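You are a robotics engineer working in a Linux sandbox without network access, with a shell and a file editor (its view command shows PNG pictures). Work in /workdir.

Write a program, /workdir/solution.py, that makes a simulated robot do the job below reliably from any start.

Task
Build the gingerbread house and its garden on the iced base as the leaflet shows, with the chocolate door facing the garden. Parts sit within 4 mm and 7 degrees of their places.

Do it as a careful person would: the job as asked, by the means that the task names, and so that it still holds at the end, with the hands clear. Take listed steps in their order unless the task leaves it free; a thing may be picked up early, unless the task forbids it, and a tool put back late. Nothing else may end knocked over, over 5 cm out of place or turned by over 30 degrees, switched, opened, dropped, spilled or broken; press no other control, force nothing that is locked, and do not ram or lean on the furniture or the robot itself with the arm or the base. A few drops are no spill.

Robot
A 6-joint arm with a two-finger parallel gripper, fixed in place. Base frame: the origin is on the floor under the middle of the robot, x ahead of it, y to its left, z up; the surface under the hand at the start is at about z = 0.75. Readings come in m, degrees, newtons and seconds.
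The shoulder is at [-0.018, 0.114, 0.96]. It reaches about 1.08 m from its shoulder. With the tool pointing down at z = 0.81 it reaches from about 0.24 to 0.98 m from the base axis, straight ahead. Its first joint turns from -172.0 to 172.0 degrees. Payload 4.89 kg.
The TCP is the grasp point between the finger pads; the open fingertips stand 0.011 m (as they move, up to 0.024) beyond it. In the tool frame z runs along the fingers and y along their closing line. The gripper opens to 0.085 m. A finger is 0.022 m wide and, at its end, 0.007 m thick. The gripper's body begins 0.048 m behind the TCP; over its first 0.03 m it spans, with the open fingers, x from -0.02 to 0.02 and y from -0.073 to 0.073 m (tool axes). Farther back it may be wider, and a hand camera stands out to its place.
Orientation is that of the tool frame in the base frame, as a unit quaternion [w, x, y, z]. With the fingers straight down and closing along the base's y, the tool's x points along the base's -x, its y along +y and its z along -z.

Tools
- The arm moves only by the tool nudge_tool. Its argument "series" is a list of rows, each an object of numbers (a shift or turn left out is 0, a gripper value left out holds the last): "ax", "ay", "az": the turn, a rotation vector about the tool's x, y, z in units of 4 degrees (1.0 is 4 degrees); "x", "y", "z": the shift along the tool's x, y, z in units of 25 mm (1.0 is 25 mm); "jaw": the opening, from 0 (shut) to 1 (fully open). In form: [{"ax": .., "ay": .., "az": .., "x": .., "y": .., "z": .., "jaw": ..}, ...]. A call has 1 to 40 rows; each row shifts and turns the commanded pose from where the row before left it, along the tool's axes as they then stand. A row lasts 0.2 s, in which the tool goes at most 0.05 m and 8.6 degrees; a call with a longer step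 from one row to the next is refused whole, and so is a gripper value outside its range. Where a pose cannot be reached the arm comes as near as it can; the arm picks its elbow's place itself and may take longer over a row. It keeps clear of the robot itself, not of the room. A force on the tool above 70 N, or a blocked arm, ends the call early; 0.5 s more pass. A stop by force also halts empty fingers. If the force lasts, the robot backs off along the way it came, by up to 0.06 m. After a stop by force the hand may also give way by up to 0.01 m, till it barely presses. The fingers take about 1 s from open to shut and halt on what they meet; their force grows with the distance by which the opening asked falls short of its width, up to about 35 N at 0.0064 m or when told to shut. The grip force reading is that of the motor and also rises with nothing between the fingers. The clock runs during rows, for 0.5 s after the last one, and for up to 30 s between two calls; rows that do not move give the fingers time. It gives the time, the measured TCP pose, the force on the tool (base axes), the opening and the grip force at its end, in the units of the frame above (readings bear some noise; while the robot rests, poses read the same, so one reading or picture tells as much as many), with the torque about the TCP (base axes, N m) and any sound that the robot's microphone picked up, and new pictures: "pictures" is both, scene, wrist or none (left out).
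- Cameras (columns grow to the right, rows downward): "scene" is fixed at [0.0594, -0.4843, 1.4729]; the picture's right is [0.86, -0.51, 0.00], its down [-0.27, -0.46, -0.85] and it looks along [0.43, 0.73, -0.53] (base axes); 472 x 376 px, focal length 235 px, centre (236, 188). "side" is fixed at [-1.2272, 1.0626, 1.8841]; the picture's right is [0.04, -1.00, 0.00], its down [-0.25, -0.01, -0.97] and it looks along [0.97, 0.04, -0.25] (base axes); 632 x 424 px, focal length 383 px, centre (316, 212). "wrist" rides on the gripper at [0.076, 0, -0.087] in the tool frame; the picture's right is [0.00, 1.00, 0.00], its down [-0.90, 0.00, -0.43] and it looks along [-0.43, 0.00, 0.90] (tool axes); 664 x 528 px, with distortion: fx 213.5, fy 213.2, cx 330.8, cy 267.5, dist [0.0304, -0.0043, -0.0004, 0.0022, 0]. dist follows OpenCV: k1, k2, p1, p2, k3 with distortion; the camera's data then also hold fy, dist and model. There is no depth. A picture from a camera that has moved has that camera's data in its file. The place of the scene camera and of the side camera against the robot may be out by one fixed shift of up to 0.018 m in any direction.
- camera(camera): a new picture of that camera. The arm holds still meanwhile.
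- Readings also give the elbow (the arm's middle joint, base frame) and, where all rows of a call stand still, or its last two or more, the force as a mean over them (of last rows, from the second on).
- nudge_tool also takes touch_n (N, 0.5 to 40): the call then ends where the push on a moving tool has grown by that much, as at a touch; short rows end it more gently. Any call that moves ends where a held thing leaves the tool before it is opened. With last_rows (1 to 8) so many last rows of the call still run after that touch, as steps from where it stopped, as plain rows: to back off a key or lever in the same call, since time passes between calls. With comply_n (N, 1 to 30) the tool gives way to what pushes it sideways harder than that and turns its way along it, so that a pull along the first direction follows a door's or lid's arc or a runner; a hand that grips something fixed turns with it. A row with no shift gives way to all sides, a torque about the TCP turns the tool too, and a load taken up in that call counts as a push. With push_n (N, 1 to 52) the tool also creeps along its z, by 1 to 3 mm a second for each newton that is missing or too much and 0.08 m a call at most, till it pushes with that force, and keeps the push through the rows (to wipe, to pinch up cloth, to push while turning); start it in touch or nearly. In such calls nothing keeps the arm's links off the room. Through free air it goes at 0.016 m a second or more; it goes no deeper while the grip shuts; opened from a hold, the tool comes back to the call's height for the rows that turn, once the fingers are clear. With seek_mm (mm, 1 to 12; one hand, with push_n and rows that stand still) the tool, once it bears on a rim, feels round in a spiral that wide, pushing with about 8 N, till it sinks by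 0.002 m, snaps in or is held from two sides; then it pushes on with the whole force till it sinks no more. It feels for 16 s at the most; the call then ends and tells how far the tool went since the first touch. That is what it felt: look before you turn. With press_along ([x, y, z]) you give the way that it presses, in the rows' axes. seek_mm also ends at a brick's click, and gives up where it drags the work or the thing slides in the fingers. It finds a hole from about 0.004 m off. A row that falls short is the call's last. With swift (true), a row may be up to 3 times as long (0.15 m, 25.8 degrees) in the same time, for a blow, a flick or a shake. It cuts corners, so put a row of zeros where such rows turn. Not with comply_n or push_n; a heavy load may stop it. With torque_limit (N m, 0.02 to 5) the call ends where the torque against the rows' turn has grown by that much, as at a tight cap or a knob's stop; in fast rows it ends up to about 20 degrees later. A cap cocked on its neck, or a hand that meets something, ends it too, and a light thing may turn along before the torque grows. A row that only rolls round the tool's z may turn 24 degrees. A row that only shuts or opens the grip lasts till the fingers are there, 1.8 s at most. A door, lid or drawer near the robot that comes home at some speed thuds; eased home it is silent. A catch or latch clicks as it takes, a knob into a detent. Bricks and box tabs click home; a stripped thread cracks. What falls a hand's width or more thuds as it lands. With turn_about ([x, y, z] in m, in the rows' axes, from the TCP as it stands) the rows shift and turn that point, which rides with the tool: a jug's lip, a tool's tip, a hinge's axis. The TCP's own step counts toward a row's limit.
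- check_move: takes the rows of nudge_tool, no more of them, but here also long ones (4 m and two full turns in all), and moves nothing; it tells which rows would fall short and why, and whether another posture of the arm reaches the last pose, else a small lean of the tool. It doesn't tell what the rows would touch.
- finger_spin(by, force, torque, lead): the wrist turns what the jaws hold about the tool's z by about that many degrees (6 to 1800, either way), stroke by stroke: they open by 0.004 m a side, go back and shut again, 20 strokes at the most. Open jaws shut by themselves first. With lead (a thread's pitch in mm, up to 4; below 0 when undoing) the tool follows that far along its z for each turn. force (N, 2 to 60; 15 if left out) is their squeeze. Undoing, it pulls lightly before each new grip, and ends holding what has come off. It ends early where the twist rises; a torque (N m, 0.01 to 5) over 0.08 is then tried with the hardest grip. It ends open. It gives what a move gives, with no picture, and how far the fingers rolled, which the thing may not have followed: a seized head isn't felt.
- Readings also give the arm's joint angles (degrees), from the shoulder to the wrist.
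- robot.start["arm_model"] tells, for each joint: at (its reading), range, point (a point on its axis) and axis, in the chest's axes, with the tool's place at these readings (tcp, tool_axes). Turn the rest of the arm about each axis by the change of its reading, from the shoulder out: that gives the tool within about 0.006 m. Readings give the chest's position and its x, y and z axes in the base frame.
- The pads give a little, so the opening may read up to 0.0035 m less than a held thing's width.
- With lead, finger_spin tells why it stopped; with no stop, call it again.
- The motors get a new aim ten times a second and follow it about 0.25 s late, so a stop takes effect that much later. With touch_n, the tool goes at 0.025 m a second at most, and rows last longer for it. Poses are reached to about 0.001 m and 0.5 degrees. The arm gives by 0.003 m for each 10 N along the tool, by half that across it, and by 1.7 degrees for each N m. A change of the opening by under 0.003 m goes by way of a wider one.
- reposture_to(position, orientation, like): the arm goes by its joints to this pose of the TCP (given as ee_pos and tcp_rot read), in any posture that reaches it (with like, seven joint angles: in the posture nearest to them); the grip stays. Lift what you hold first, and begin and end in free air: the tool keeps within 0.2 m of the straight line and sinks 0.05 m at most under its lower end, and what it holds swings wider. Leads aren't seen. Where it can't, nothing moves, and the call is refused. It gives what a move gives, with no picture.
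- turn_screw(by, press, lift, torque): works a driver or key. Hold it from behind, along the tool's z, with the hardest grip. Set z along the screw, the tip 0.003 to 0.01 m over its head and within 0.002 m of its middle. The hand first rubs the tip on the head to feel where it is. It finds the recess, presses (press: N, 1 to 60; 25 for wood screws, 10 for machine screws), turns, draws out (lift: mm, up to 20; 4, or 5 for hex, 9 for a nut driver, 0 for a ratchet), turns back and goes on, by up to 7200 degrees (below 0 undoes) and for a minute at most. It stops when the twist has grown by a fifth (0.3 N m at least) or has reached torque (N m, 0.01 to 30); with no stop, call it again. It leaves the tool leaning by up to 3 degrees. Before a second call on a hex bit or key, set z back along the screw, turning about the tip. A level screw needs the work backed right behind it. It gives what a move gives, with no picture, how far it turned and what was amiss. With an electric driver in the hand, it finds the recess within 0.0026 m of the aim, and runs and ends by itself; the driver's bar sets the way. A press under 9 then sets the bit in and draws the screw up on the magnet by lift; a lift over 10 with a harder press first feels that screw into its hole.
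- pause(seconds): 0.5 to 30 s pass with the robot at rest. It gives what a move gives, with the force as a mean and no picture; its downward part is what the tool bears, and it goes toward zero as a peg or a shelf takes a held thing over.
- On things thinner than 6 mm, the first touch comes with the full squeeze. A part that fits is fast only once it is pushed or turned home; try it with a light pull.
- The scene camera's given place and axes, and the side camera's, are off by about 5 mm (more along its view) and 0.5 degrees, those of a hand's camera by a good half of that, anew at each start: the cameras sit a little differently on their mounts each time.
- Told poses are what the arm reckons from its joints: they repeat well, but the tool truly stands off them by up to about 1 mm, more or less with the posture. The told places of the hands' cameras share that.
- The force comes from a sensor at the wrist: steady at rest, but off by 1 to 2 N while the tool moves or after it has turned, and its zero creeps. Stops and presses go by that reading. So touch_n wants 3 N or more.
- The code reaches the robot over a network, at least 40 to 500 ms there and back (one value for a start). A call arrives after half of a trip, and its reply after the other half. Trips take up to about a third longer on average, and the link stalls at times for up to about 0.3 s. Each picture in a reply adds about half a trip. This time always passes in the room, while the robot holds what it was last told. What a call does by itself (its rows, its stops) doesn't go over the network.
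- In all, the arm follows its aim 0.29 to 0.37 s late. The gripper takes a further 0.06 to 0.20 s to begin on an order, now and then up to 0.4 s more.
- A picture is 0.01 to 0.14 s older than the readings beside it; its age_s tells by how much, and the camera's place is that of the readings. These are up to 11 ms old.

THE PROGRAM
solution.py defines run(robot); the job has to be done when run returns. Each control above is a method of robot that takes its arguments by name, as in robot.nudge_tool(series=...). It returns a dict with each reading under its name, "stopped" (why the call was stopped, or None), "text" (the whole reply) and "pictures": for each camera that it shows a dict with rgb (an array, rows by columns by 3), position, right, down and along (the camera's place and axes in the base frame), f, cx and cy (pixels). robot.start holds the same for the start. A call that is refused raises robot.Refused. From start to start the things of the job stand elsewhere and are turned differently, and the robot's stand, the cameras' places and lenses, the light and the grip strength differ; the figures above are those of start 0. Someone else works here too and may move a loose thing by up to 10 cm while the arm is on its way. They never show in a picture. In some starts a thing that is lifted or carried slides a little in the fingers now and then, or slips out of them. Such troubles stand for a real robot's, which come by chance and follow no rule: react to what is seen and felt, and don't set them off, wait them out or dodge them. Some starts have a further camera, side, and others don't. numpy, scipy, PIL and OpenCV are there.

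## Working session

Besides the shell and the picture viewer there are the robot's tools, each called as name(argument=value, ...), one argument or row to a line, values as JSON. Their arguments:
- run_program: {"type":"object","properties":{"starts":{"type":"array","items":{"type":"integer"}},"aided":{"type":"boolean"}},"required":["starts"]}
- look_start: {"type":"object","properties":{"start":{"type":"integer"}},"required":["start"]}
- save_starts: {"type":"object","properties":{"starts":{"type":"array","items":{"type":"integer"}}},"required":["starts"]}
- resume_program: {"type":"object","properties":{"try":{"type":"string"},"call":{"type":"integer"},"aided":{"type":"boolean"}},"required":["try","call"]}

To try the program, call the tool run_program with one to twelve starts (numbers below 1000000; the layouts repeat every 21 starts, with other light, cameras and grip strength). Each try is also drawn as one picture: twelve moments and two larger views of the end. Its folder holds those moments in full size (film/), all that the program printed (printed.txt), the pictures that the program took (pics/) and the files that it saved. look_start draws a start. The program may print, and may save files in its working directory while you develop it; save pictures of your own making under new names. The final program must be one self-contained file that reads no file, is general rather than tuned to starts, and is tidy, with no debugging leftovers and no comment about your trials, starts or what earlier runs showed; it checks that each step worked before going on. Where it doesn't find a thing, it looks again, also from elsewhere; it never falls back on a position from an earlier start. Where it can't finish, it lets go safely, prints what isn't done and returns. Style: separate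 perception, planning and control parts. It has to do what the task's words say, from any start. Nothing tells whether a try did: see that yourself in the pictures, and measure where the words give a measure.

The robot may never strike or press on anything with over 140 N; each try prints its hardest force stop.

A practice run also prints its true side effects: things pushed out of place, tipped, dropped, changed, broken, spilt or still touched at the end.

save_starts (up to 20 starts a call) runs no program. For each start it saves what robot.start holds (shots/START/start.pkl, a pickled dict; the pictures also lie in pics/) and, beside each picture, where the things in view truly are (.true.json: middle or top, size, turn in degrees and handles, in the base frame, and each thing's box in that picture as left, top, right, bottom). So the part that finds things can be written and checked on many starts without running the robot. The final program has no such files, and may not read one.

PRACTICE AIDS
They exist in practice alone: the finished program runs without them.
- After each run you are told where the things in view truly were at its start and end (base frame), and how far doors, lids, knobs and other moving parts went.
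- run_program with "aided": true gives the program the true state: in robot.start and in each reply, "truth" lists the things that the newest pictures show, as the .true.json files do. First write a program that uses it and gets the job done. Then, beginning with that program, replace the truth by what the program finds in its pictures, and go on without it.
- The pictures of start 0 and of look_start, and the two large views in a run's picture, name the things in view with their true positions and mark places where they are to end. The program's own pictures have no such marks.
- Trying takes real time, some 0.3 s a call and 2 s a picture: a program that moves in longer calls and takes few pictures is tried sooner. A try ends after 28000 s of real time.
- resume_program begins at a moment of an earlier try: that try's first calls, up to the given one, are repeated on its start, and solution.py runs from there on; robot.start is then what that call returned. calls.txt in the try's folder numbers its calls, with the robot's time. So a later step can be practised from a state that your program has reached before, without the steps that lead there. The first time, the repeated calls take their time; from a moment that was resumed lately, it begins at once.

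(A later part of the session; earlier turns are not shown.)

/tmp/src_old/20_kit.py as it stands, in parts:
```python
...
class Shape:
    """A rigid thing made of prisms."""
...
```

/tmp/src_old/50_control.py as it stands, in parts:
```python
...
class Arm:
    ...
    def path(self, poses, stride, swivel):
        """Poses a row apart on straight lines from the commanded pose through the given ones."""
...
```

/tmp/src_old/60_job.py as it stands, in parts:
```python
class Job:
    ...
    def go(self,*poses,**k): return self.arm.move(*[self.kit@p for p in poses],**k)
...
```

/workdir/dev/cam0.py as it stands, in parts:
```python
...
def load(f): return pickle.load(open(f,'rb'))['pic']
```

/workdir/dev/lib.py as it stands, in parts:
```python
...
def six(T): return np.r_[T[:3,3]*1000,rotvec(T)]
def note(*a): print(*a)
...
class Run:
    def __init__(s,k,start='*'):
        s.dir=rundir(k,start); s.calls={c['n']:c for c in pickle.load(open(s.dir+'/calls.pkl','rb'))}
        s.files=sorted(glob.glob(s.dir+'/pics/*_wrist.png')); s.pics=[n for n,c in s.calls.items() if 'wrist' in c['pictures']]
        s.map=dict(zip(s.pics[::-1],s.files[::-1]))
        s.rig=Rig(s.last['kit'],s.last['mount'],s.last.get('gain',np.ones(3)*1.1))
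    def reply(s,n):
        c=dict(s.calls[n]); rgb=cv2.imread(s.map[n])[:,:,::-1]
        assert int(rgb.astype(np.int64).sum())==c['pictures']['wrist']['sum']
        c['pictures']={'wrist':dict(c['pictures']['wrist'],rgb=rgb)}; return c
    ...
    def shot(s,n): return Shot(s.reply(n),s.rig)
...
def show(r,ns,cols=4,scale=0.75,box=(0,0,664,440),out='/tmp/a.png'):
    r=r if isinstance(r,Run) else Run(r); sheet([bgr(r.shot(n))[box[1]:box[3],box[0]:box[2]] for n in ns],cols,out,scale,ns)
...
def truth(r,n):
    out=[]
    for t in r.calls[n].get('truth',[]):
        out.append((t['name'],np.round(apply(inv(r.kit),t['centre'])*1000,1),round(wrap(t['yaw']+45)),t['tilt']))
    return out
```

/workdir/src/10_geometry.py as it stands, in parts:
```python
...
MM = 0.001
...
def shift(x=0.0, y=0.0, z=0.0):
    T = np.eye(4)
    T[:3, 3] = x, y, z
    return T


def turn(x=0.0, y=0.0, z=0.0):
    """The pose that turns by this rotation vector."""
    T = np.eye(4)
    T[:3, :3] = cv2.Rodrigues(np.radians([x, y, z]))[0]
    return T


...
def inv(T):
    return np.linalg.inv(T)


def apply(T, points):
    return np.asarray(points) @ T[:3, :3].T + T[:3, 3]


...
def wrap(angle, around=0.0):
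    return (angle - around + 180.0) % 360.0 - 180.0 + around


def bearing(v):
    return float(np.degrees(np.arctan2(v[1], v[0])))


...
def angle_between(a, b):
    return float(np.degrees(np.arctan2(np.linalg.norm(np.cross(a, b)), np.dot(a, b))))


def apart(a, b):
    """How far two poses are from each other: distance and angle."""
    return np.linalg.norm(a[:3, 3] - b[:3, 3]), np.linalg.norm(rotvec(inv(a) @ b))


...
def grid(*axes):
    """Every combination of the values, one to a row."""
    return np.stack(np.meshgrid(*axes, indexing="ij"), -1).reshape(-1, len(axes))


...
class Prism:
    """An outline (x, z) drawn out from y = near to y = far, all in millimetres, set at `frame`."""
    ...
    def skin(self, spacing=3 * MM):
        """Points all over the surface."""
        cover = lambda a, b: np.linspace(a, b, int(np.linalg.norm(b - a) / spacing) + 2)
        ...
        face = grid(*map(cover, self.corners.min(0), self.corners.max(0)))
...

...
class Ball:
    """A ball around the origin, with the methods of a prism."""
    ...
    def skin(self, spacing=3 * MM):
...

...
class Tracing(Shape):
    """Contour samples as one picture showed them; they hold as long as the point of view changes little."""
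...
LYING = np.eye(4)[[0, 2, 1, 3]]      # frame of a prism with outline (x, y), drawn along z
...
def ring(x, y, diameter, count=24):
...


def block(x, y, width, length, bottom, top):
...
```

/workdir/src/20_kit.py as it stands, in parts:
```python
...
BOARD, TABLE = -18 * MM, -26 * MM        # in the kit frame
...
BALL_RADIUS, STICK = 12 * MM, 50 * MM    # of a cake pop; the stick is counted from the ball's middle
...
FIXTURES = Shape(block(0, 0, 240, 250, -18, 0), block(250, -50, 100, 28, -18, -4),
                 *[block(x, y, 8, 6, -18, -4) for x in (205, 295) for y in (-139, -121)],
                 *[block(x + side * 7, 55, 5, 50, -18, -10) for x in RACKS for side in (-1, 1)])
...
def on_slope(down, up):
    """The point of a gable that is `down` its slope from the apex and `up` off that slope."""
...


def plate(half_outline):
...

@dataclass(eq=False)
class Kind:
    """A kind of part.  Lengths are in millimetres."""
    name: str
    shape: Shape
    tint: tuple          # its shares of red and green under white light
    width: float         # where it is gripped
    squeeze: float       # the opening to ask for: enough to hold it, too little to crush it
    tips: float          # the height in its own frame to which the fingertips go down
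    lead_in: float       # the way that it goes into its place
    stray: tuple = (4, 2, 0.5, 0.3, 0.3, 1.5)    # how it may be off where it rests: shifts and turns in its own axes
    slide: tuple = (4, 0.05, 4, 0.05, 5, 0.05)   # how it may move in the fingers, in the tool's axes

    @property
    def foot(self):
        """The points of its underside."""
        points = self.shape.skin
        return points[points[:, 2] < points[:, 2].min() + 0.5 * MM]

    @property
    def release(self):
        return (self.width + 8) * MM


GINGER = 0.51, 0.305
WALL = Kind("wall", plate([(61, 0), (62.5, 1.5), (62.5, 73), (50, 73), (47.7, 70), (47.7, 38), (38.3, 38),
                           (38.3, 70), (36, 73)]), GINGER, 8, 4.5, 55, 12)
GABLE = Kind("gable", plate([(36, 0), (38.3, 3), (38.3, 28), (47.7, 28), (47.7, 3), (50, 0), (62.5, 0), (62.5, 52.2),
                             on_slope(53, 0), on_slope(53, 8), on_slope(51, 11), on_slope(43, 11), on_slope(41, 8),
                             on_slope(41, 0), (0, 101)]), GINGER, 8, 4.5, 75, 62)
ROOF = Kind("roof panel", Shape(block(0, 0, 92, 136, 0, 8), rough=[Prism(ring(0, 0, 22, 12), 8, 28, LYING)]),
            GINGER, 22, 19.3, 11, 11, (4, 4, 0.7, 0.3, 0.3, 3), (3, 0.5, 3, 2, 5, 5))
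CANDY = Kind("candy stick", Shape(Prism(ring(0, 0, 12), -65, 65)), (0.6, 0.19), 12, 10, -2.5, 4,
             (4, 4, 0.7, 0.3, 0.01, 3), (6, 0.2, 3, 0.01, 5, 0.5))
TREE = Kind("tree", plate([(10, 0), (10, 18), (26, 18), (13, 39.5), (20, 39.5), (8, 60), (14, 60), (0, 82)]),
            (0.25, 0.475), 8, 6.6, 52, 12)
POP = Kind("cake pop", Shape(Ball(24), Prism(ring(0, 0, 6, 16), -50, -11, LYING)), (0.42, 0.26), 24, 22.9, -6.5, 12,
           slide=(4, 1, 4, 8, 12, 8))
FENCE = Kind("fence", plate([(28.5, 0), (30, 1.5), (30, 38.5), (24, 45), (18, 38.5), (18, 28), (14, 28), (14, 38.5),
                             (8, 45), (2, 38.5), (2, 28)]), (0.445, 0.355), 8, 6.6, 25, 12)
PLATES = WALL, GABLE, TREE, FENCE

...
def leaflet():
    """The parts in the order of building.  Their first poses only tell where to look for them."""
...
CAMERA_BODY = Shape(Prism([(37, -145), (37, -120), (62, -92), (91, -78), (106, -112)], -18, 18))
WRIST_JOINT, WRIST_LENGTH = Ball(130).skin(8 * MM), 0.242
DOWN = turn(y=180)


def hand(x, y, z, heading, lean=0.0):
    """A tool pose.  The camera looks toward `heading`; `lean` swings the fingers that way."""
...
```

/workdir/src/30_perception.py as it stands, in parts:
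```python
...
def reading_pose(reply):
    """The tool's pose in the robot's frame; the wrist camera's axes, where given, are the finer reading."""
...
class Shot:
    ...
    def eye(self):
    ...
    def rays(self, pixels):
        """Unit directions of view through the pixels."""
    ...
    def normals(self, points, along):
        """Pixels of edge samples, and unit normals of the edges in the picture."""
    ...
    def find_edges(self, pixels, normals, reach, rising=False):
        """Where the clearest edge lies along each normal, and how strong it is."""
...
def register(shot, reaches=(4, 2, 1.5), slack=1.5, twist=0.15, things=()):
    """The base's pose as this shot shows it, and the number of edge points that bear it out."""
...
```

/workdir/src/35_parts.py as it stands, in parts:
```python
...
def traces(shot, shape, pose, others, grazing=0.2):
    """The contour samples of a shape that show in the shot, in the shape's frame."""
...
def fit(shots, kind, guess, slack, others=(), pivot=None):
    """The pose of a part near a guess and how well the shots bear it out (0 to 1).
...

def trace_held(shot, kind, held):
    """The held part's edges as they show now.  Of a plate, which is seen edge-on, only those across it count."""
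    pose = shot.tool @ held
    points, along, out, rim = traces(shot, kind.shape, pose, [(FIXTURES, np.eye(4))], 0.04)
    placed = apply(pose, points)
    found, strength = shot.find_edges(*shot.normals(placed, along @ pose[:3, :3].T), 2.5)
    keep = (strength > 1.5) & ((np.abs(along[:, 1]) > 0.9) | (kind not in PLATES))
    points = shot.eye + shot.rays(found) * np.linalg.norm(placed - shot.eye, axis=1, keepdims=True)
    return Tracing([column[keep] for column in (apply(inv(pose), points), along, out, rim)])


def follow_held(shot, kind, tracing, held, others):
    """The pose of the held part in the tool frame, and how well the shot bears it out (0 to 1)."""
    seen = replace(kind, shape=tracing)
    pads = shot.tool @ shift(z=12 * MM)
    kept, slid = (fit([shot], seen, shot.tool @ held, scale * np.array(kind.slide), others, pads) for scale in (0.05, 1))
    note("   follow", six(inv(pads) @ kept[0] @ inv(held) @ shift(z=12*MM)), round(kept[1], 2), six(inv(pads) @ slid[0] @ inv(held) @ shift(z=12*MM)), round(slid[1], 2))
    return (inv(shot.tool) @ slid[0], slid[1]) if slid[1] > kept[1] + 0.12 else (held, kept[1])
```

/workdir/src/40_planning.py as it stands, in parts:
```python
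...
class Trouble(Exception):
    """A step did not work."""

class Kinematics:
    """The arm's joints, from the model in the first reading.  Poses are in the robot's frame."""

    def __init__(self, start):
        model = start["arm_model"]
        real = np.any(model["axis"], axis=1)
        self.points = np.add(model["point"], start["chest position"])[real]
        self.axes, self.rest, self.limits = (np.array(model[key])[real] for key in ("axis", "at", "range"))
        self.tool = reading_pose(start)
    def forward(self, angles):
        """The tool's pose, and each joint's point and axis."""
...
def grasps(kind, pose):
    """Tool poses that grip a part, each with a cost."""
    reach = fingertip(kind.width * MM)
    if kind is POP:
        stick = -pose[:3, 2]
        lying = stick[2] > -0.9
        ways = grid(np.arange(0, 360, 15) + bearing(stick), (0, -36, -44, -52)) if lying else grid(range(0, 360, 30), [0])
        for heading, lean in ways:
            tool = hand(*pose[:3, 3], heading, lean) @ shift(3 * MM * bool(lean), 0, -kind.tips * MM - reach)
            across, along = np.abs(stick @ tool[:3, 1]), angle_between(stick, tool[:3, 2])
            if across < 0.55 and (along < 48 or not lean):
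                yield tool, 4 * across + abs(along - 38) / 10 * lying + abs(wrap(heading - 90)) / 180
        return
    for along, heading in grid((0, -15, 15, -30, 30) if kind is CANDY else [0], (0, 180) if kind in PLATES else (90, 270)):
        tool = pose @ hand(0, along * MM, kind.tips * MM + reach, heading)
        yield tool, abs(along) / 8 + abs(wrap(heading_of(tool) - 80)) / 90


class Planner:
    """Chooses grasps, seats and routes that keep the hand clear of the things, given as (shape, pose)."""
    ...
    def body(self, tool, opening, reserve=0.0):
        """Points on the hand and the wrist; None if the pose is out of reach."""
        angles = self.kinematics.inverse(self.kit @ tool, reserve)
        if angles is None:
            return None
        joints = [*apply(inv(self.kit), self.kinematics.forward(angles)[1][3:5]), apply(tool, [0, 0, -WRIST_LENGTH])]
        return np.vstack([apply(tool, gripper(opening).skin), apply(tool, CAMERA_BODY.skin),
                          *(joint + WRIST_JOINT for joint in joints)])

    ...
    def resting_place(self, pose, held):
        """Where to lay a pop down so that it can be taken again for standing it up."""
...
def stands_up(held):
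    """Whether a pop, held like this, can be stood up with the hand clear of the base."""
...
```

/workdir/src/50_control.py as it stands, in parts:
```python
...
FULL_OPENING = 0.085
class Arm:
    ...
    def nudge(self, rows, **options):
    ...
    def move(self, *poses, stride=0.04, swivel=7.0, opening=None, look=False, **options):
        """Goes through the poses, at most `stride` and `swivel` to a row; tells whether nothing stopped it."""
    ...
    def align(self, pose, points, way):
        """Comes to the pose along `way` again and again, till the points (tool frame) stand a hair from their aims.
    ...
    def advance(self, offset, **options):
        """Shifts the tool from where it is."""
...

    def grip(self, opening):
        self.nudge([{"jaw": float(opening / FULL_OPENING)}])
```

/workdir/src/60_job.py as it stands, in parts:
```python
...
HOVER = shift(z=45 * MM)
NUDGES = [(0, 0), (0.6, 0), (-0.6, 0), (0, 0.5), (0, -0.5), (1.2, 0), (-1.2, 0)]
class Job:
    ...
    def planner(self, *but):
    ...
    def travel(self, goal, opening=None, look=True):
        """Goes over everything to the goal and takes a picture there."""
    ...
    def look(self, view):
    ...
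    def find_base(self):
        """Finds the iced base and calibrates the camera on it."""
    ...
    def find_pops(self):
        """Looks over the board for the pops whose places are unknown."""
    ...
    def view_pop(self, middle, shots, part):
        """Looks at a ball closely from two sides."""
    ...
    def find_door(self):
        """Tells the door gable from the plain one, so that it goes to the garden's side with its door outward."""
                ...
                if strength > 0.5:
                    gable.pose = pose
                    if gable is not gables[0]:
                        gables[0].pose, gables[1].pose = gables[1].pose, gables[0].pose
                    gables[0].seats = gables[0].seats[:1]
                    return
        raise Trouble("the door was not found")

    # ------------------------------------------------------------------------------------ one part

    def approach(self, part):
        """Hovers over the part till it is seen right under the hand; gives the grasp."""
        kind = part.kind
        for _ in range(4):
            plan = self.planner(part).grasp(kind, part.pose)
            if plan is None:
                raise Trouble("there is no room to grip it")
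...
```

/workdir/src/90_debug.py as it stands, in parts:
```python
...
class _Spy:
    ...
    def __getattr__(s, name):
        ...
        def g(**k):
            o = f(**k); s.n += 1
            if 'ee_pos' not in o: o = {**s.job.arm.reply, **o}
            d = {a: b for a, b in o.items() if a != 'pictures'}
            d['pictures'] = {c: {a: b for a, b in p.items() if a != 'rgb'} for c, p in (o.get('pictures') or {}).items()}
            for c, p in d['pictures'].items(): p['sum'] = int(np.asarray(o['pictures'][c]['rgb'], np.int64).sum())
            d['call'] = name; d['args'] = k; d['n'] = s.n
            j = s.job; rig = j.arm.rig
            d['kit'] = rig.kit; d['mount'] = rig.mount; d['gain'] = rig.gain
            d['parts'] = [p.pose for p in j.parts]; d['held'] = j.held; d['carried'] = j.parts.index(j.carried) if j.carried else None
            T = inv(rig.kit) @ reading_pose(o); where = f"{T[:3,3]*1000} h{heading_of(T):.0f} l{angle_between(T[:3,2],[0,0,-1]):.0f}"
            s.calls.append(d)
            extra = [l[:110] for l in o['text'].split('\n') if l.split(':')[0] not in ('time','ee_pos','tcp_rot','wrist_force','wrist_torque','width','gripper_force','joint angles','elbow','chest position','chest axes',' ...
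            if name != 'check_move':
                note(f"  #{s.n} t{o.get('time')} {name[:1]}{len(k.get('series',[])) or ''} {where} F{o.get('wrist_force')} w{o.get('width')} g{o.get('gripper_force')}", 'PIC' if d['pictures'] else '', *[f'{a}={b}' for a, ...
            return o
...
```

View /tmp/a.png

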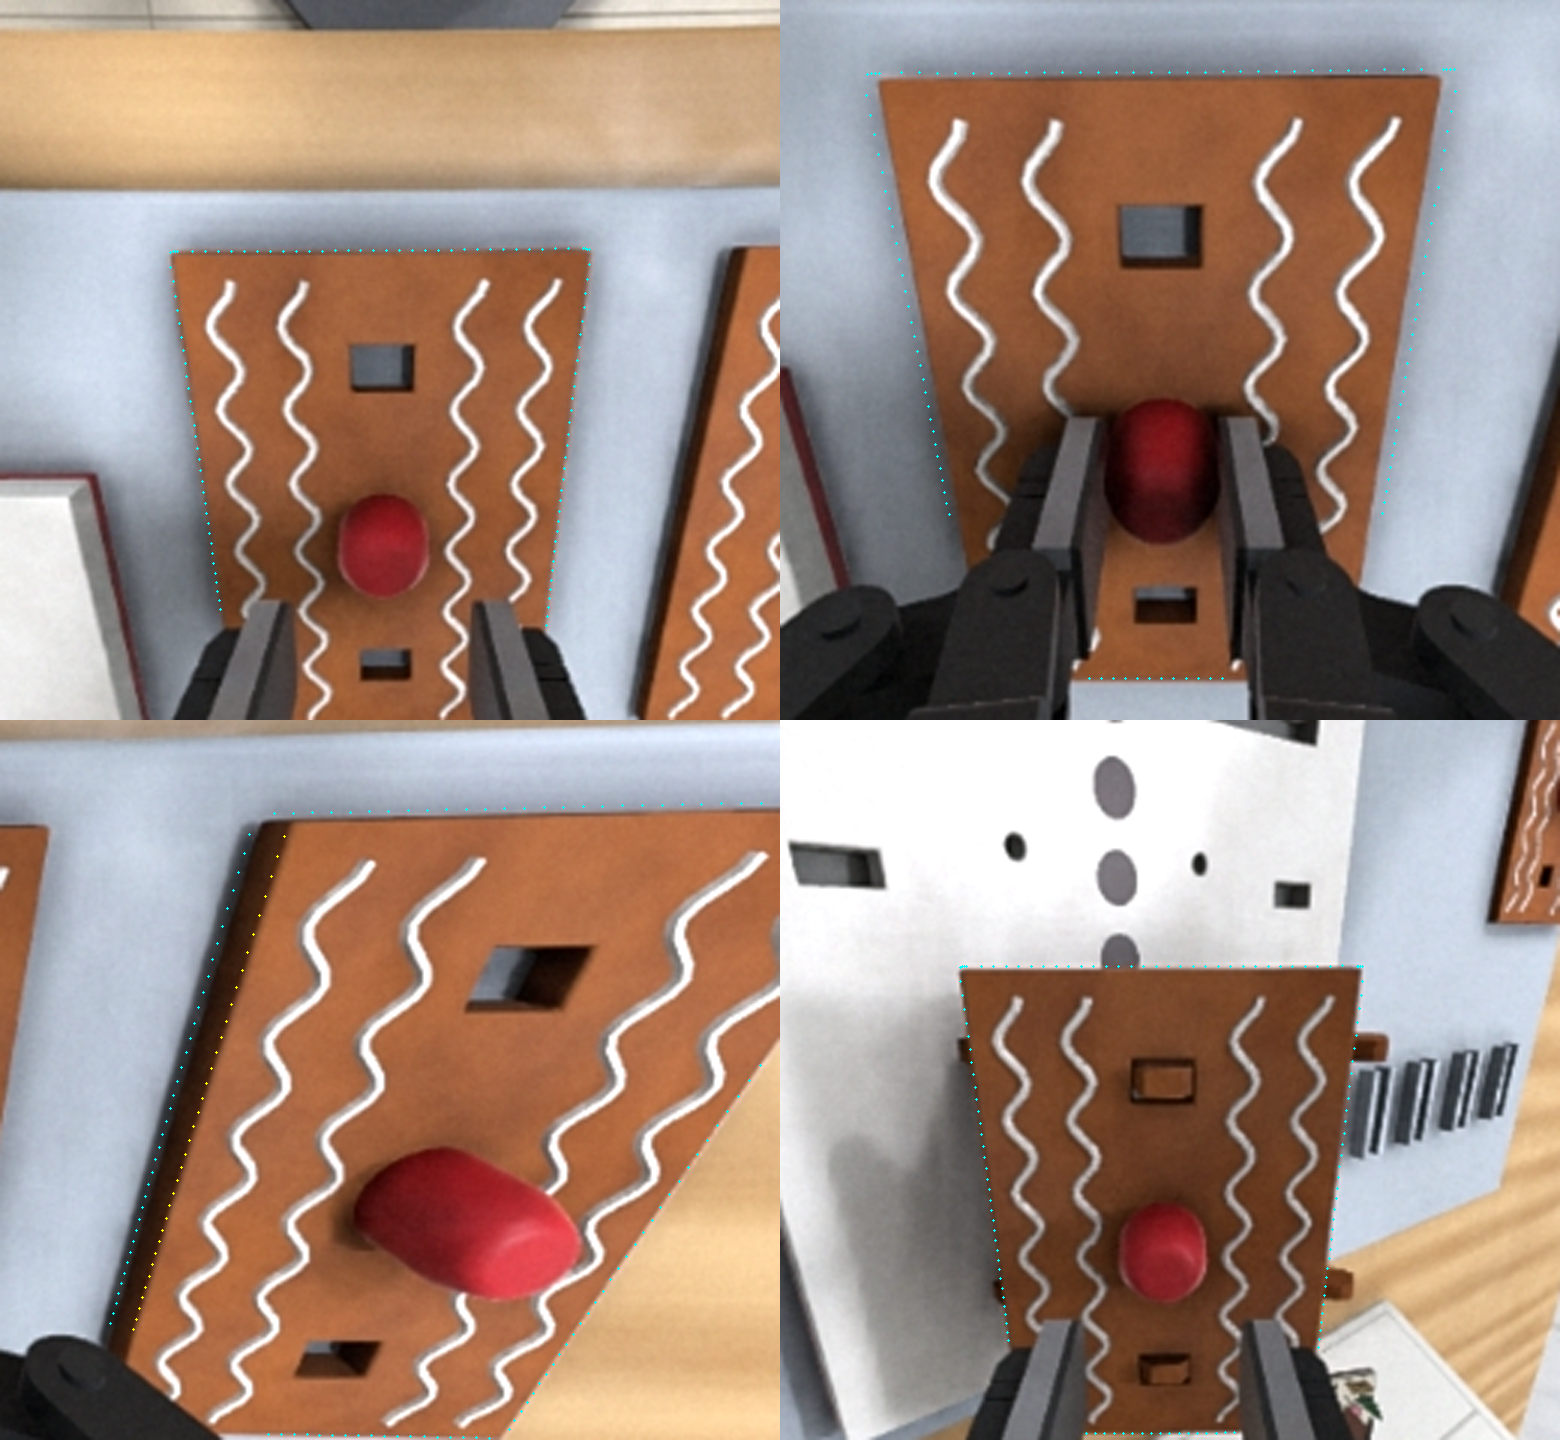

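```bash
cd /workdir; cat > /tmp/t.py <<'E'
from lib import *
for st,ns,idx in ((0,(85,89,90,102,106,107),None),(1,None,None)):
    r=Run(15,st)
    if ns is None:
        ns=[n for n in r.pics if r.calls[n]['carried'] in (4,5) and r.shot(n).tool[2,3]<0.05]; ns=sorted(ns+[n-4 for n in ns if n-4 in r.pics])
    for n in ns:
        s=r.shot(n); c=r.calls[n]; p=c['pictures']['wrist']
        x=-0.195 if s.tool[0,3]>-0.25 else -0.32
        pose,sup=fit([s],ROOF,shift(x,-0.11,-0.018),(3,3,6,1,1,2))
        print(st,n,s.tool[:3,3]*1000,six(pose),round(sup,2),'age',p.get('age_s'),'cam',apply(inv(reading_pose(r.reply(n))),p['position'])*1000,p['f'],[ (t[0],t[1]) for t in truth(r,n) if 'roof' in t[0]][:1])
print(r.calls[ns[0]]['truth'][:6])
E
cd dev && python3 - < /tmp/t.py
```

```text
0 85 [-194.65 -110.64   62.40] [-194.58 -110.13  -18.01   -0.17   -0.06    0.04] 0.99 age 0.027 cam [ 77.49  -0.45 -87.14] 213.5 [('roof panel', array([-194.90, -109.60,   -3.60]))]
0 89 [-194.23 -109.37   17.40] [-194.14 -109.34  -23.42   -0.26    0.03   -0.03] 0.9 age 0.036 cam [ 78.15  -0.57 -87.37] 213.5 [('roof panel', array([-194.20, -110.30,   -3.60]))]
0 90 [-194.08 -110.64   32.80] [-194.01 -110.57   -8.11   -0.34   -0.02   -0.01] 0.9 age 0.03 cam [ 77.56  -0.68 -87.20] 213.5 [('roof panel', array([-194.20, -110.30,   11.40]))]
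0 102 [-319.67 -109.36   61.90] [-319.87 -110.25  -17.80    0.14   -0.08   -0.04] 0.99 age 0.039 cam [ 77.56  -0.88 -86.90] 213.5 [('roof panel', array([ 45.40,  40.60,  83.40]))]
0 106 [-319.60 -110.42   17.10] [-319.46 -109.57  -23.25   -0.16    0.09   -0.02] 0.89 age 0.031 cam [ 77.90  -0.89 -87.01] 213.5 [('roof panel', array([ 45.40,  40.60,  83.40]))]
0 107 [-319.53 -110.35   32.20] [-319.42 -109.48   -8.14   -0.11    0.04    0.01] 0.9 age 0.025 cam [ 77.92  -0.69 -87.39] 213.5 [('roof panel', array([ 45.40,  40.60,  83.40]))]
1 98 [-195.13 -109.80   61.18] [-194.71 -110.43  -18.04   -0.10    0.05   -0.03] 0.99 age 0.036 cam [ 77.12   1.26 -87.50] 213.5 [('roof panel', array([-194.80, -111.30,   -4.10]))]
1 102 [-194.99 -110.36   17.68] [-195.25 -109.74  -23.25   -0.25   -0.06    0.01] 0.87 age 0.033 cam [ 77.54   0.86 -87.25] 213.5 [('roof panel', array([-194.80, -111.30,   -4.10]))]
1 103 [-194.99 -110.36   31.48] [-195.23 -109.71   -9.60   -0.27   -0.08    0.02] 0.86 age 0.033 cam [ 77.62   1.00 -87.25] 213.5 [('roof panel', array([-194.80, -111.30,    9.90]))]
1 123 [-320.08 -109.34   61.98] [-319.90 -110.48  -18.32   -0.12    0.06   -0.03] 1.0 age 0.026 cam [ 77.46   1.11 -87.33] 213.5 [('roof panel', array([ 48.30,  40.40,  85.90]))]
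1 127 [-320.00 -110.40   17.18] [-320.19 -109.78  -23.19   -0.01   -0.04   -0.06] 0.9 age 0.03 cam [ 77.63   1.11 -87.16] 213.5 [('roof panel', array([ 48.30,  40.40,  85.90]))]
1 128 [-320.29 -110.41   31.58] [-320.50 -110.07   -8.93   -0.49    0.05   -0.06] 0.88 age 0.039 cam [ 77.87   1.04 -87.27] 213.5 [('roof panel', array([ 48.30,  40.40,  85.90]))]
[{'name': 'gingerbread wall', 'centre': [0.698, 0.362, 0.801], 'size': [0.125, 0.008, 0.073], 'yaw': -135.0, 'tilt': 0, 'foot_top_z': [0.765, 0.838]}, {'name': 'door gable', 'centre': [0.637, 0.362, 0.826], 'size': [0.125, 0.011, 0.101], 'yaw': -45.0, 'tilt': 0, 'foot_top_z': [0.776, 0.877]}, {'name': 'roof panel', 'centre': [0.424, 0.424, 0.772], 'size': [0.092, 0.136, 0.028], 'yaw': 135.0, 'tilt': 0, 'foot_top_z': [0.758, 0.786]}, {'name': 'biscuit tree', 'centre': [0.806, 0.276, 0.799], 'size': [0.052, 0.008, 0.082], 'yaw': -135.0, 'tilt': 0, 'foot_top_z': [0.758, 0.84]}, {'name': 'biscuit fence', 'centre': [0.873, 0.209, 0.78], 'size': [0.06, 0.008, 0.045], 'yaw': -135.0, 'tilt': 0, 'foot_top_z': [0.758, 0.803]}, {'name': 'cake pop', 'centre': [0.558, 0.193, 0.766], 'size': [0.024, 0.024, 0.062], 'yaw': -113.0, 'tilt': 79, 'foot_top_z': [0.747, 0.785]}]
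```

```bash
cd /workdir; cat > /tmp/t.py <<'E'
from lib import *
r=Run(15,0)
for n in (85,89,90,137,141,142):
    s=r.shot(n)
    b,c=register(s,(10,6,3,2),10,1); print(n,s.tool[:3,3]*1000,six(b),c)
a,b=r.shot(85),r.shot(89)
def plane(s,px,z): 
    d=s.rays(np.array(px,float)); return (s.eye+d*((z-s.eye[2])/d[:,2])[:,None])*1000
A=np.array([(172,253),(590,250),(350,344),(414,344),(232,283),(557,281)])/3-1/3+[200,90]
B=np.array([(100,80),(660,76),(339,205),(422,205),(181,121),(618,118)])/3-1/3+[200,150]
for z in (-0.01,-0.015,-0.02,-0.025): print(z); print(np.c_[plane(a,A,z)[:,:2],plane(b,B,z)[:,:2]])
print(a.eye*1000,b.eye*1000)
E
cd dev && python3 - < /tmp/t.py
```

```text
85 [-194.65 -110.64   62.40] [ 0.94 -0.02  0.06 -0.01 -0.06  0.00] 196
89 [-194.23 -109.37   17.40] [ 1.00  0.96  0.03  0.14 -0.08 -0.00] 117
90 [-194.08 -110.64   32.80] [ 0.99  0.46  0.02  0.09 -0.05 -0.04] 154
137 [ 250.35 -129.05   60.80] [-0.24  0.52  0.11 -0.00 -0.00 -0.01] 37
141 [ 250.35 -129.90   16.40] [ 0.00  0.00  0.00  0.00  0.00  0.00] 0
142 [ 251.20 -129.76   30.70] [ 0.00  0.00  0.00  0.00  0.00  0.00] 0
-0.01
[[-149.31 -177.89 -151.09 -177.24]
 [-240.42 -177.98 -237.93 -177.31]
 [-187.48 -158.63 -187.48 -157.88]
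 [-202.34 -158.54 -201.54 -157.81]
 [-161.65 -171.84 -162.75 -171.28]
 [-233.97 -171.81 -232.43 -171.31]]
-0.015
[[-147.77 -177.73 -148.99 -177.05]
 [-241.84 -177.82 -239.81 -177.13]
 [-187.18 -157.84 -187.05 -156.82]
 [-202.52 -157.75 -201.75 -156.74]
 [-160.51 -171.48 -161.18 -170.83]
 [-235.18 -171.45 -234.05 -170.85]]
-0.02
[[-146.23 -177.56 -146.89 -176.87]
 [-243.26 -177.66 -241.69 -176.95]
 [-186.87 -157.05 -186.61 -155.75]
 [-202.70 -156.95 -201.96 -155.67]
 [-159.37 -171.11 -159.62 -170.37]
 [-236.39 -171.08 -235.68 -170.40]]
-0.025
[[-144.68 -177.40 -144.78 -176.69]
 [-244.69 -177.50 -243.57 -176.77]
 [-186.57 -156.26 -186.18 -154.68]
 [-202.88 -156.16 -202.17 -154.60]
 [-158.22 -170.75 -158.05 -169.92]
 [-237.60 -170.72 -237.31 -169.95]]
[-196.75 -182.93  143.61] [-196.96 -181.17   99.03]
```

```bash
cd /workdir; cat > /tmp/t.py <<'E'
from lib import *
r=Run(8,0)
for n in range(56,max(r.calls)+1):
    c=r.calls[n]
    if c['call']=='nudge_tool' and len(c['args']['series'])==1: print(n, [round(x['jaw']*85,1) for x in c['args'].get('series',[]) if 'jaw' in x], c['width'], c['gripper_force'], c['stopped'] or '', end=' | ')
show(r,[n for n in r.pics if 56<=n],cols=5,scale=1.0,box=(180,130,480,420))
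E
cd dev && python3 - < /tmp/t.py
```

```text
57 [22.0] 0.0229 1.5  | 59 [29.0] 0.0283 0.1  | 60 [21.0] 0.0221 4.3  | 62 [29.0] 0.0288 0.0  | 63 [20.5] 0.0216 6.0  | 65 [29.0] 0.0292 0.0  | 66 [20.0] 0.0216 7.2  | 68 [29.0] 0.0292 0.0  | 69 [19.5] 0.0216 8.7  | 71 [29.0] 0.0292 0.1  | 72 [19.0] 0.0216 11.1  | 74 [29.0] 0.0288 0.0  | 75 [18.5] 0.0216 10.9  | 77 [29.0] 0.0288 0.1  | 78 [18.0] 0.0212 14.7  | 80 [29.0] 0.0283 0.1  | 81 [17.0] 0.0212 19.3  | 83 [29.0] 0.0292 0.1  | 84 [16.0] 0.0212 19.6  | 86 [29.0] 0.0292 0.0  | 
```

View /tmp/a.png

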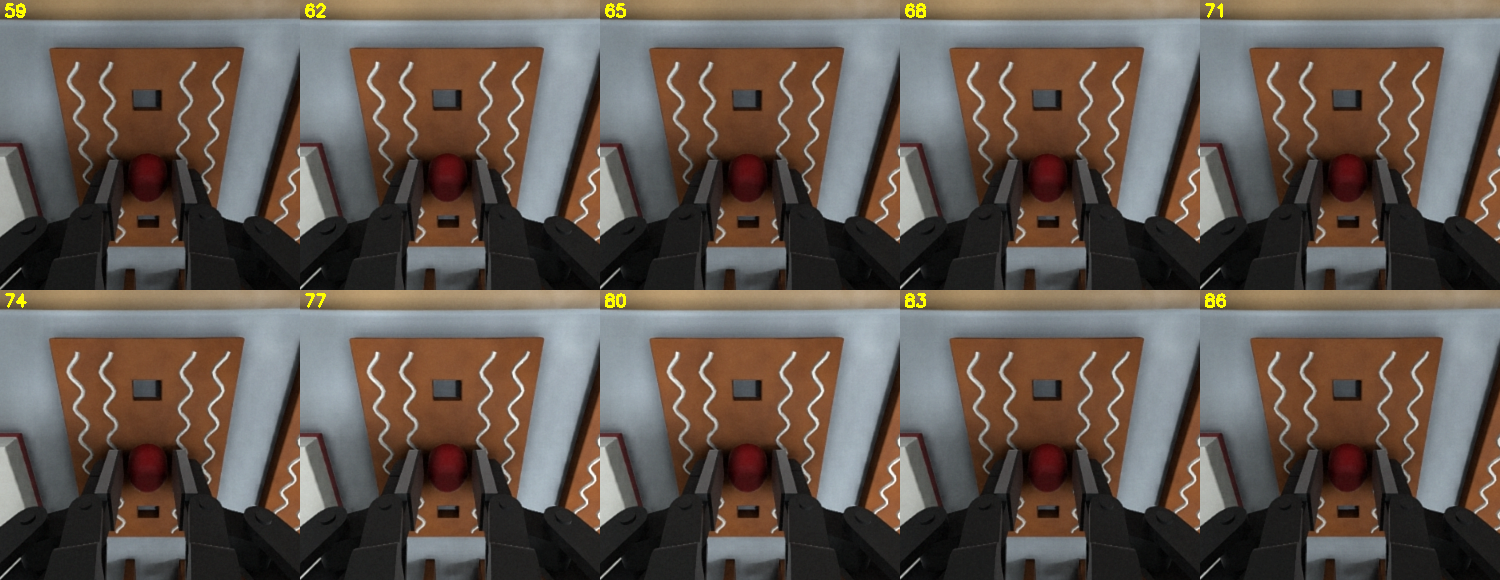

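```bash
cd /workdir; python3 - <<'E'
import re
def sub(f,a,b,cnt=1):
    s=open(f).read(); assert a in s,(f,a); open(f,'w').write(s.replace(a,b,cnt))
f='src/20_kit.py'
s=open(f).read()
a=s.index('@dataclass(eq=False)\nclass Kind'); b=s.index('PLATES = WALL')
s=s[:a]+'''@dataclass(eq=False)
class Kind:
    """A kind of part.  Lengths are in millimetres."""
    name: str
    shape: Shape
    tint: tuple          # its shares of red and green under white light
    width: float         # where it is gripped
    squeeze: float       # the opening to ask for: enough to hold it, too little to crush it
    firm: float          # the grip force, in newtons, that holds it well
    tips: float          # the height in its own frame to which the fingertips go down
    lead_in: float       # the way that it goes into its place
    foot: tuple          # a point that has to meet its place exactly, and so has its mirror image
    stray: tuple = (4, 2, 0.5, 0.3, 0.3, 1.5)    # how it may be off where it rests: shifts and turns in its own axes
    slide: tuple = (4, 0.05, 4, 0.05, 5, 0.05)   # how it may move in the fingers, in the tool's axes

    @property
    def feet(self):
        return np.multiply(self.foot, [[1, 1, 1], [-1, -1, 1]]) * MM

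    @property
    def release(self):
        return (self.width + 8) * MM


GINGER = 0.51, 0.305
WALL = Kind("wall", plate([(61, 0), (62.5, 1.5), (62.5, 73), (50, 73), (47.7, 70), (47.7, 38), (38.3, 38),
                           (38.3, 70), (36, 73)]),
            GINGER, width=8, squeeze=4.5, firm=4, tips=55, lead_in=12, foot=(61, 0, 0))
GABLE = Kind("gable", plate([(36, 0), (38.3, 3), (38.3, 28), (47.7, 28), (47.7, 3), (50, 0), (62.5, 0), (62.5, 52.2),
                             on_slope(53, 0), on_slope(53, 8), on_slope(51, 11), on_slope(43, 11), on_slope(41, 8),
                             on_slope(41, 0), (0, 101)]),
             GINGER, width=8, squeeze=4.5, firm=4, tips=75, lead_in=62, foot=(43, 0, 0))
ROOF = Kind("roof panel", Shape(block(0, 0, 92, 136, 0, 8), rough=[Prism(ring(0, 0, 22, 12), 8, 28, LYING)]),
            GINGER, width=22, squeeze=19, firm=3, tips=11, lead_in=11, foot=(0, 43, 0),
            stray=(4, 4, 0.7, 0.3, 0.3, 3), slide=(3, 0.5, 3, 2, 5, 5))
CANDY = Kind("candy stick", Shape(Prism(ring(0, 0, 12), -65, 65)),
             (0.6, 0.19), width=12, squeeze=10.3, firm=1.5, tips=-2.5, lead_in=4, foot=(0, 20, -6),
             stray=(4, 4, 0.7, 0.3, 0.01, 3), slide=(6, 0.2, 3, 0.01, 5, 0.5))
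TREE = Kind("tree", plate([(10, 0), (10, 18), (26, 18), (13, 39.5), (20, 39.5), (8, 60), (14, 60), (0, 82)]),
            (0.25, 0.475), width=8, squeeze=7.3, firm=1.6, tips=52, lead_in=12, foot=(10, 0, 0))
POP = Kind("cake pop", Shape(Ball(24), Prism(ring(0, 0, 6, 16), -50, -11, LYING)),
           (0.42, 0.26), width=23.2, squeeze=22.95, firm=0.3, tips=-6.5, lead_in=12, foot=(0, 0, -50),
           stray=(1.5, 1.5, 0.6, 2, 2, 0.01), slide=(4, 1, 4, 8, 12, 8))
FENCE = Kind("fence", plate([(28.5, 0), (30, 1.5), (30, 38.5), (24, 45), (18, 38.5), (18, 28), (14, 28), (14, 38.5),
                             (8, 45), (2, 38.5), (2, 28)]),
             (0.445, 0.355), width=8, squeeze=7.3, firm=1.6, tips=25, lead_in=12, foot=(29, 0, 0))
'''+s[b:]
open(f,'w').write(s)
sub(f,"WRIST_JOINT, WRIST_LENGTH = Ball(130).skin(8 * MM), 0.242\n","WRIST_JOINT, WRIST_LENGTH = Ball(130).skin(8 * MM), 0.242\nBODY_RADIUS = 0.18                       # the forearm's end stays this far from the first joint's axis\n")

f='src/35_parts.py'
s=open(f).read()
a=s.index('def trace_held')
s=s[:a]+'''def trace_held(shot, kind, held):
    """The held part's edges as they show now.  Of a plate, which is seen edge-on, only those across it count."""
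    pose = shot.tool @ held
    points, along, out, rim = traces(shot, kind.shape, pose, [(FIXTURES, np.eye(4))], 0.04)
    placed = apply(pose, points)
    found, strength = shot.find_edges(*shot.normals(placed, along @ pose[:3, :3].T), 6 if kind is ROOF else 2.5)
    keep = (strength > 1.5) & ((np.abs(along[:, 1]) > 0.9) | (kind not in PLATES))
    points = shot.eye + shot.rays(found) * np.linalg.norm(placed - shot.eye, axis=1, keepdims=True)
    return Tracing([column[keep] for column in (apply(inv(pose), points), along, out, rim)])


def follow_held(shot, kind, tracing, held, others):
    """The pose of the held part in the tool frame, and how well the shot bears it out (0 to 1)."""
    seen = replace(kind, shape=tracing)
    pads = shot.tool @ shift(z=12 * MM)
    kept, slid = (fit([shot], seen, shot.tool @ held, scale * np.array(kind.slide), others, pads) for scale in (0.05, 1))
    note("   follow", six(inv(pads) @ kept[0] @ inv(held) @ shift(z=12*MM)), round(kept[1], 2), six(inv(pads) @ slid[0] @ inv(held) @ shift(z=12*MM)), round(slid[1], 2))
    if kind is POP or kept[1] < 0.7 * slid[1]:
        return inv(shot.tool) @ slid[0], slid[1]
    return held, kept[1]
'''
open(f,'w').write(s)

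f='src/40_planning.py'
s=open(f).read()
a=s.index('    if kind is POP:\n        stick'); b=s.index('    for along, heading in grid((0, -15')
s=s[:a]+'''    if kind is POP:
        stick = -pose[:3, 2]
        lying = stick[2] > -0.9
        leans = (0, -36, -44, -52) if lying else [0]
        for heading, lean, aside in grid(np.arange(0, 360, 12 if lying else 36) + bearing(stick), leans, (0, -6, 6)):
            tool = hand(*pose[:3, 3], heading, lean) @ shift((aside + 3 * bool(lean)) * MM, 0, -kind.tips * MM - reach)
            across, along = np.abs(stick @ tool[:3, 1]), angle_between(stick, tool[:3, 2])
            if (along < 48 and across < 0.4 and not aside) if lean else across < 0.75:
                yield tool, 4 * across + abs(aside) / 2 + abs(along - 38) / 10 * lying + abs(wrap(heading - 90)) / 180
        return
'''+s[b:]
open(f,'w').write(s)
sub(f,'''        joints = [*apply(inv(self.kit), self.kinematics.forward(angles)[1][3:5]), apply(tool, [0, 0, -WRIST_LENGTH])]
''','''        joints = self.kinematics.forward(angles)[1]
        if np.linalg.norm((joints[3] - joints[0])[:2]) < BODY_RADIUS + min(reserve, 0) * 0.01:
            return None
        joints = [*apply(inv(self.kit), joints[3:5]), apply(tool, [0, 0, -WRIST_LENGTH])]
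''')
E
cat > /tmp/t.py <<'E'
from lib import *
import json
print(open('/workdir/shots/0/pics/'+[f for f in os.listdir('/workdir/shots/0/pics') if f.endswith('true.json')][0]).read()[:900] if os.path.exists('/workdir/shots/0/pics') else os.listdir('/workdir/shots/0'))
print(sorted(os.listdir('/workdir/shots'),key=int))
E
cd dev && python3 - < /tmp/t.py
```

```text
{"time_s": 0.0, "things": [{"name": "gingerbread wall", "centre": [0.481, 0.389, 0.794], "size": [0.125, 0.008, 0.073], "yaw": -135.0, "tilt": 0, "foot_top_z": [0.758, 0.831], "box": [267, 201, 332, 268]}, {"name": "door gable", "centre": [0.413, 0.457, 0.808], "size": [0.125, 0.011, 0.101], "yaw": -135.0, "tilt": 0, "foot_top_z": [0.758, 0.859], "box": [313, 154, 377, 223]}, {"name": "roof panel", "centre": [0.354, 0.283, 0.772], "size": [0.092, 0.136, 0.028], "yaw": 135.0, "tilt": 0, "foot_top_z": [0.758, 0.786], "box": [171, 73, 286, 201]}, {"name": "biscuit tree", "centre": [0.735, 0.134, 0.799], "size": [0.052, 0.008, 0.082], "yaw": -135.0, "tilt": 0, "foot_top_z": [0.758, 0.84], "box": [177, 335, 192, 356]}, {"name": "biscuit fence", "centre": [0.803, 0.067, 0.78], "size": [0.06, 0.008, 0.045], "yaw": -135.0, "tilt": 0, "foot_top_z": [0.758, 0.803], "box": [155, 352, 170, 369]}, {"
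['0', '1', '2', '3', '4', '5', '6', '7', '8', '9', '10', '11', '12', '13', '14', '15', '16', '17', '18', '19']
```

```bash
cd /workdir; python3 - <<'E'
def sub(f,a,b,cnt=1):
    s=open(f).read(); assert a in s,(f,a); open(f,'w').write(s.replace(a,b,cnt))
f='src/50_control.py'
s=open(f).read()
a=s.index('    def grip(self, opening):')
s=s[:a]+'''    def grip(self, *openings):
        self.nudge([{"jaw": float(opening / FULL_OPENING)} for opening in openings])

    def squeeze(self, kind):
        """Closes on a part till it is held well; tells whether it is.

        The fingers end up to a millimetre off what is asked.  Asking for less could crush a frail part, so
        they open a little and close again instead."""
        for count in range(20):
            self.grip(*[(kind.width + 5 + count * 2.3 % 3) * MM] * (count > 0), kind.squeeze * MM)
            if "crash" in self.reply["text"]:
                raise Broken("it broke")
            if self.opening < (kind.width + 0.15) * MM and self.reply["gripper_force"] >= kind.firm * min(1, 1.4 - count / 20):
                self.lost = False
                return True
        return False
'''
open(f,'w').write(s)
sub('src/40_planning.py','''class Kinematics:''','''class Broken(Trouble):
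    """A part is past saving."""


class Kinematics:''')

f='src/60_job.py'
s=open(f).read()
a=s.index('    # ------------------------------------------------------------------------------------ one part')
s=s[:a]+'''    def search(self, part):
        raise Broken("it was not found")

    # ------------------------------------------------------------------------------------ one part

    def approach(self, part):
        """Hovers over the part till it is seen right under the hand; gives the grasp."""
        kind = part.kind
        for _ in range(4):
            plan = self.planner(part).grasp(kind, part.pose)
            if plan is None:
                raise Trouble("there is no room to grip it")
            grasp, opening = plan
            shot = self.travel(HOVER @ grasp, opening)
            pose, support = fit([shot], kind, part.pose, kind.stray, self.things(part))
            note("fit", kind.name, six(pose), six(inv(part.pose) @ pose), support, "opening", opening)
            if support < 0.55:
                self.search(part)
                continue
            distance, angle = apart(pose, part.pose)
            grasp, part.pose = pose @ inv(part.pose) @ grasp, pose
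            if distance < 4 * MM and angle < 6:
                return grasp
        raise Trouble("it does not keep still")

    def pick(self, part):
        arm, kind = self.arm, part.kind
        grasp = self.approach(part)
        arm.move(shift(z=38 * MM) @ grasp)
        arm.move(grasp, stride=0.005, touch_n=4)
        if apart(arm.pose, grasp)[0] > 3 * MM or not arm.squeeze(kind):
            arm.move(HOVER @ grasp, stride=0.015, opening=kind.release)
            raise Trouble("the fingers did not get hold of it")
        self.carried, self.held, self.slid = part, inv(grasp) @ part.pose, False
        self.held[::2, 3] -= (inv(grasp) @ arm.pose)[::2, 3]
        self.tracing = kind.shape if kind is POP else trace_held(arm.shot(), kind, self.held)
        arm.move(shift(z=15 * MM) @ grasp, stride=0.005, look=True)
        self.feel()

    def feel(self):
        """Checks that the carried part is still in the fingers, and follows it where it has slid."""
        arm, kind = self.arm, self.carried.kind
        held, support = follow_held(arm.shot(), kind, self.tracing, self.held, self.things())
        if arm.lost or support < 0.35:
            raise Trouble("it slipped in the fingers")
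        self.held, self.slid = held, self.slid or held is not self.held

    def place(self, part):
        """Sets the carried part into its place, feeling about for it if it does not go in at once."""
        arm, kind = self.arm, part.kind
        seat = self.planner().seat(kind, part.seats, self.held)
        way = -seat[:3, 2]
        above = seat @ shift(z=(kind.lead_in + 5) * MM)
        self.travel(shift(z=15 * MM) @ above @ inv(self.held), look=False)
        for x, y in NUDGES:
            arm.move(above @ inv(self.held), stride=0.01, look=True)
            self.feel()
            if self.slid and kind in PLATES:
                raise Trouble("it slid in the fingers")
            shot = arm.shot()
            base, count = register(shot, things=[*self.things()[1:], (kind.shape, shot.tool @ self.held)])
            note("   register", six(base), count)
            aim = base @ seat @ shift(x * MM, y * MM, (kind.lead_in + 2.5) * MM)
            arm.align(aim @ inv(self.held), apply(self.held, kind.feet), way)
            arm.advance(way * (kind.lead_in + 2.2) * MM, stride=0.0015 if kind.lead_in < 20 else 0.003, touch_n=5, look=True)
            self.feel()
            pose = inv(base) @ arm.pose @ self.held
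            errors = apply(inv(seat) @ pose, kind.feet) - kind.feet
            note("   seated", six(inv(seat) @ pose), errors.ravel() * 1000)
            if errors[:, 2].max() < 2.5 * MM and np.abs(errors).max() < 3 * MM:
                return self.let_go(seat)
        raise Trouble("it does not go into its place")

    def let_go(self, pose):
        part, self.carried = self.carried, None
        part.pose = pose
        self.arm.grip(part.kind.release)
        self.arm.move(self.arm.pose @ shift(z=-0.045), stride=0.012, look=True)

    def set_down(self, pose):
        """Lowers the carried part gently till it rests at this pose, and lets go."""
        self.travel(shift(z=0.02) @ pose @ inv(self.held), look=False)
        self.arm.align(shift(z=0.014) @ pose @ inv(self.held), apply(self.held, self.carried.kind.feet), np.array([0, 0, -1]))
        self.arm.advance([0, 0, -0.014], stride=0.002, touch_n=3)
        self.let_go(pose)

    def inspect(self, part, shot):
        """Whether the shot shows the part in its place."""
        kind = part.kind
        slack = np.array([0.7, 0.7, 0.7, *([2, 2, 0.01] if kind is POP else [0.7] * 3)])
        for scale in (1, 3):
            pose, support = fit([shot], kind, part.pose, scale * slack, self.things(part))
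            distance, angle = apart(pose @ shift(*kind.shape.skin.mean(0)), part.pose @ shift(*kind.shape.skin.mean(0)))
            note("   inspect", six(inv(part.pose) @ pose), distance * 1000, support)
            if support > 0.6:
                if distance < 3.5 * MM and angle < 6:
                    return True
                part.pose = pose
                break
        return False

    def install(self, part):
        for attempt in range(8):
            try:
                self.pick(part)
                if part.kind is POP and not stands_up(self.held):
                    self.set_down(self.planner().resting_place(self.arm.pose @ self.held, self.held))
                    part.pose = self.view_pop(part.pose[:3, 3], [], part)[0]
                    continue
                self.place(part)
                if self.inspect(part, self.arm.shot()):
                    part.seated = True
                    return
            except Broken:
                raise
            except Trouble as trouble:
                note("trouble:", trouble)
                if self.carried:
                    self.arm.advance([0, 0, 0.02], stride=0.005)
                    self.set_down(part.pose)
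        raise Trouble("it would not go into its place")

    def build(self):
        self.find_base()
        self.find_pops()
        for index, part in enumerate(self.parts):
            note("=====", part.kind.name)
            if index == 2:
                self.find_door()
            try:
                self.install(part)
            except Trouble as trouble:
                note("FAILED", trouble)
                self.carried = None
        self.look(hand(0, -0.1, 0.17, 90, 10))


def run(robot):
    job = Job(robot)
    try:
        job.build()
    except Trouble as trouble:
        note("TROUBLE", trouble)
        print("Not done:", trouble)
'''
open(f,'w').write(s)
E
cat > /tmp/t.py <<'E'
from lib import *
d=pickle.load(open('/workdir/shots/0/start.pkl','rb')); K=Kinematics(d)
rng=np.random.default_rng(0)
parts=leaflet()
for i,p in enumerate(parts):
    if i<9: p.pose=p.seats[0]
things=[(FIXTURES,np.eye(4))]+[(p.kind.shape,p.pose) for p in parts if p.pose is not None]
res=[]
for kitxy in ((0.46,0.26),(0.57,0.22),(0.68,0.33)):
    kit=shift(*kitxy,0.776)@turn(z=-45)
    pl=Planner(K,kit,things); n=0
    while n<40:
        x,y=(rng.uniform(0.13,0.24),rng.uniform(-0.17,0.14)) if n%4 else (rng.uniform(-0.1,0.13),rng.uniform(-0.18,-0.135))
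        pose=shift(x,y,BOARD+BALL_RADIUS)@turn(z=rng.uniform(0,360))@turn(y=-79.5)
        pts=apply(pose,POP.shape.skin)
        sk=np.vstack([apply(T,s.skin) for s,T in things]); sk=sk[(sk[:,2]<0.008)&(np.abs(sk[:,:2]-[x,y]).max(1)<0.07)]
        if len(sk) and np.linalg.norm(pts[::3,None]-sk[None],axis=2).min()<0.002: continue
        if (np.abs(pts[:,0])<0.12).any() and ((np.abs(pts[:,0])<0.12)&(np.abs(pts[:,1])<0.125)).any(): continue
        n+=1; t=time.time(); g=pl.grasp(POP,pose); st=None
        if g is not None:
            held=inv(g[0])@pose
            if stands_up(held):
                st='direct'
                try: pl.seat(POP,parts[9].seats,held); pl.seat(POP,parts[10].seats,held)
                except Trouble as e: st='direct '+str(e)
            else:
                try: st='via %s'%np.round(pl.resting_place(pose,held)[:2,3]*1000)
                except Trouble as e: st=str(e)
        res.append(st)
        if st is None or ('direct'!=st and 'via' not in st): print(kitxy,round(x*1000),round(y*1000),round(bearing(-pose[:3,2])),st,round(time.time()-t,1))
    import collections; print(kitxy,collections.Counter(res),time.time()-t); res=[]
E
cd dev && time python3 - < /tmp/t.py
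```

```text
(0.46, 0.26) 139 88 -77 None 1.9
(0.46, 0.26) 138 -15 -92 None 1.7
(0.46, 0.26) Counter({'direct': 21, 'via [-200.00 -110.00]': 17, None: 2}) 4.263657569885254
(0.57, 0.22) 144 55 101 None 1.5
(0.57, 0.22) 22 -142 175 None 1.4
(0.57, 0.22) 209 -20 0 None 1.7
(0.57, 0.22) Counter({'via [-200.00 -110.00]': 20, 'direct': 17, None: 3}) 1.6825871467590332
(0.68, 0.33) 139 10 -95 None 1.8
(0.68, 0.33) 144 21 98 None 1.3
(0.68, 0.33) -9 -144 167 None 1.4
(0.68, 0.33) 150 72 98 None 1.4
(0.68, 0.33) 223 -128 -91 None 1.4
(0.68, 0.33) Counter({'direct': 25, 'via [-200.00 -110.00]': 10, None: 5}) 2.0224556922912598
real	5m24.462s
user	5m8.629s
sys	0m0.461s
```

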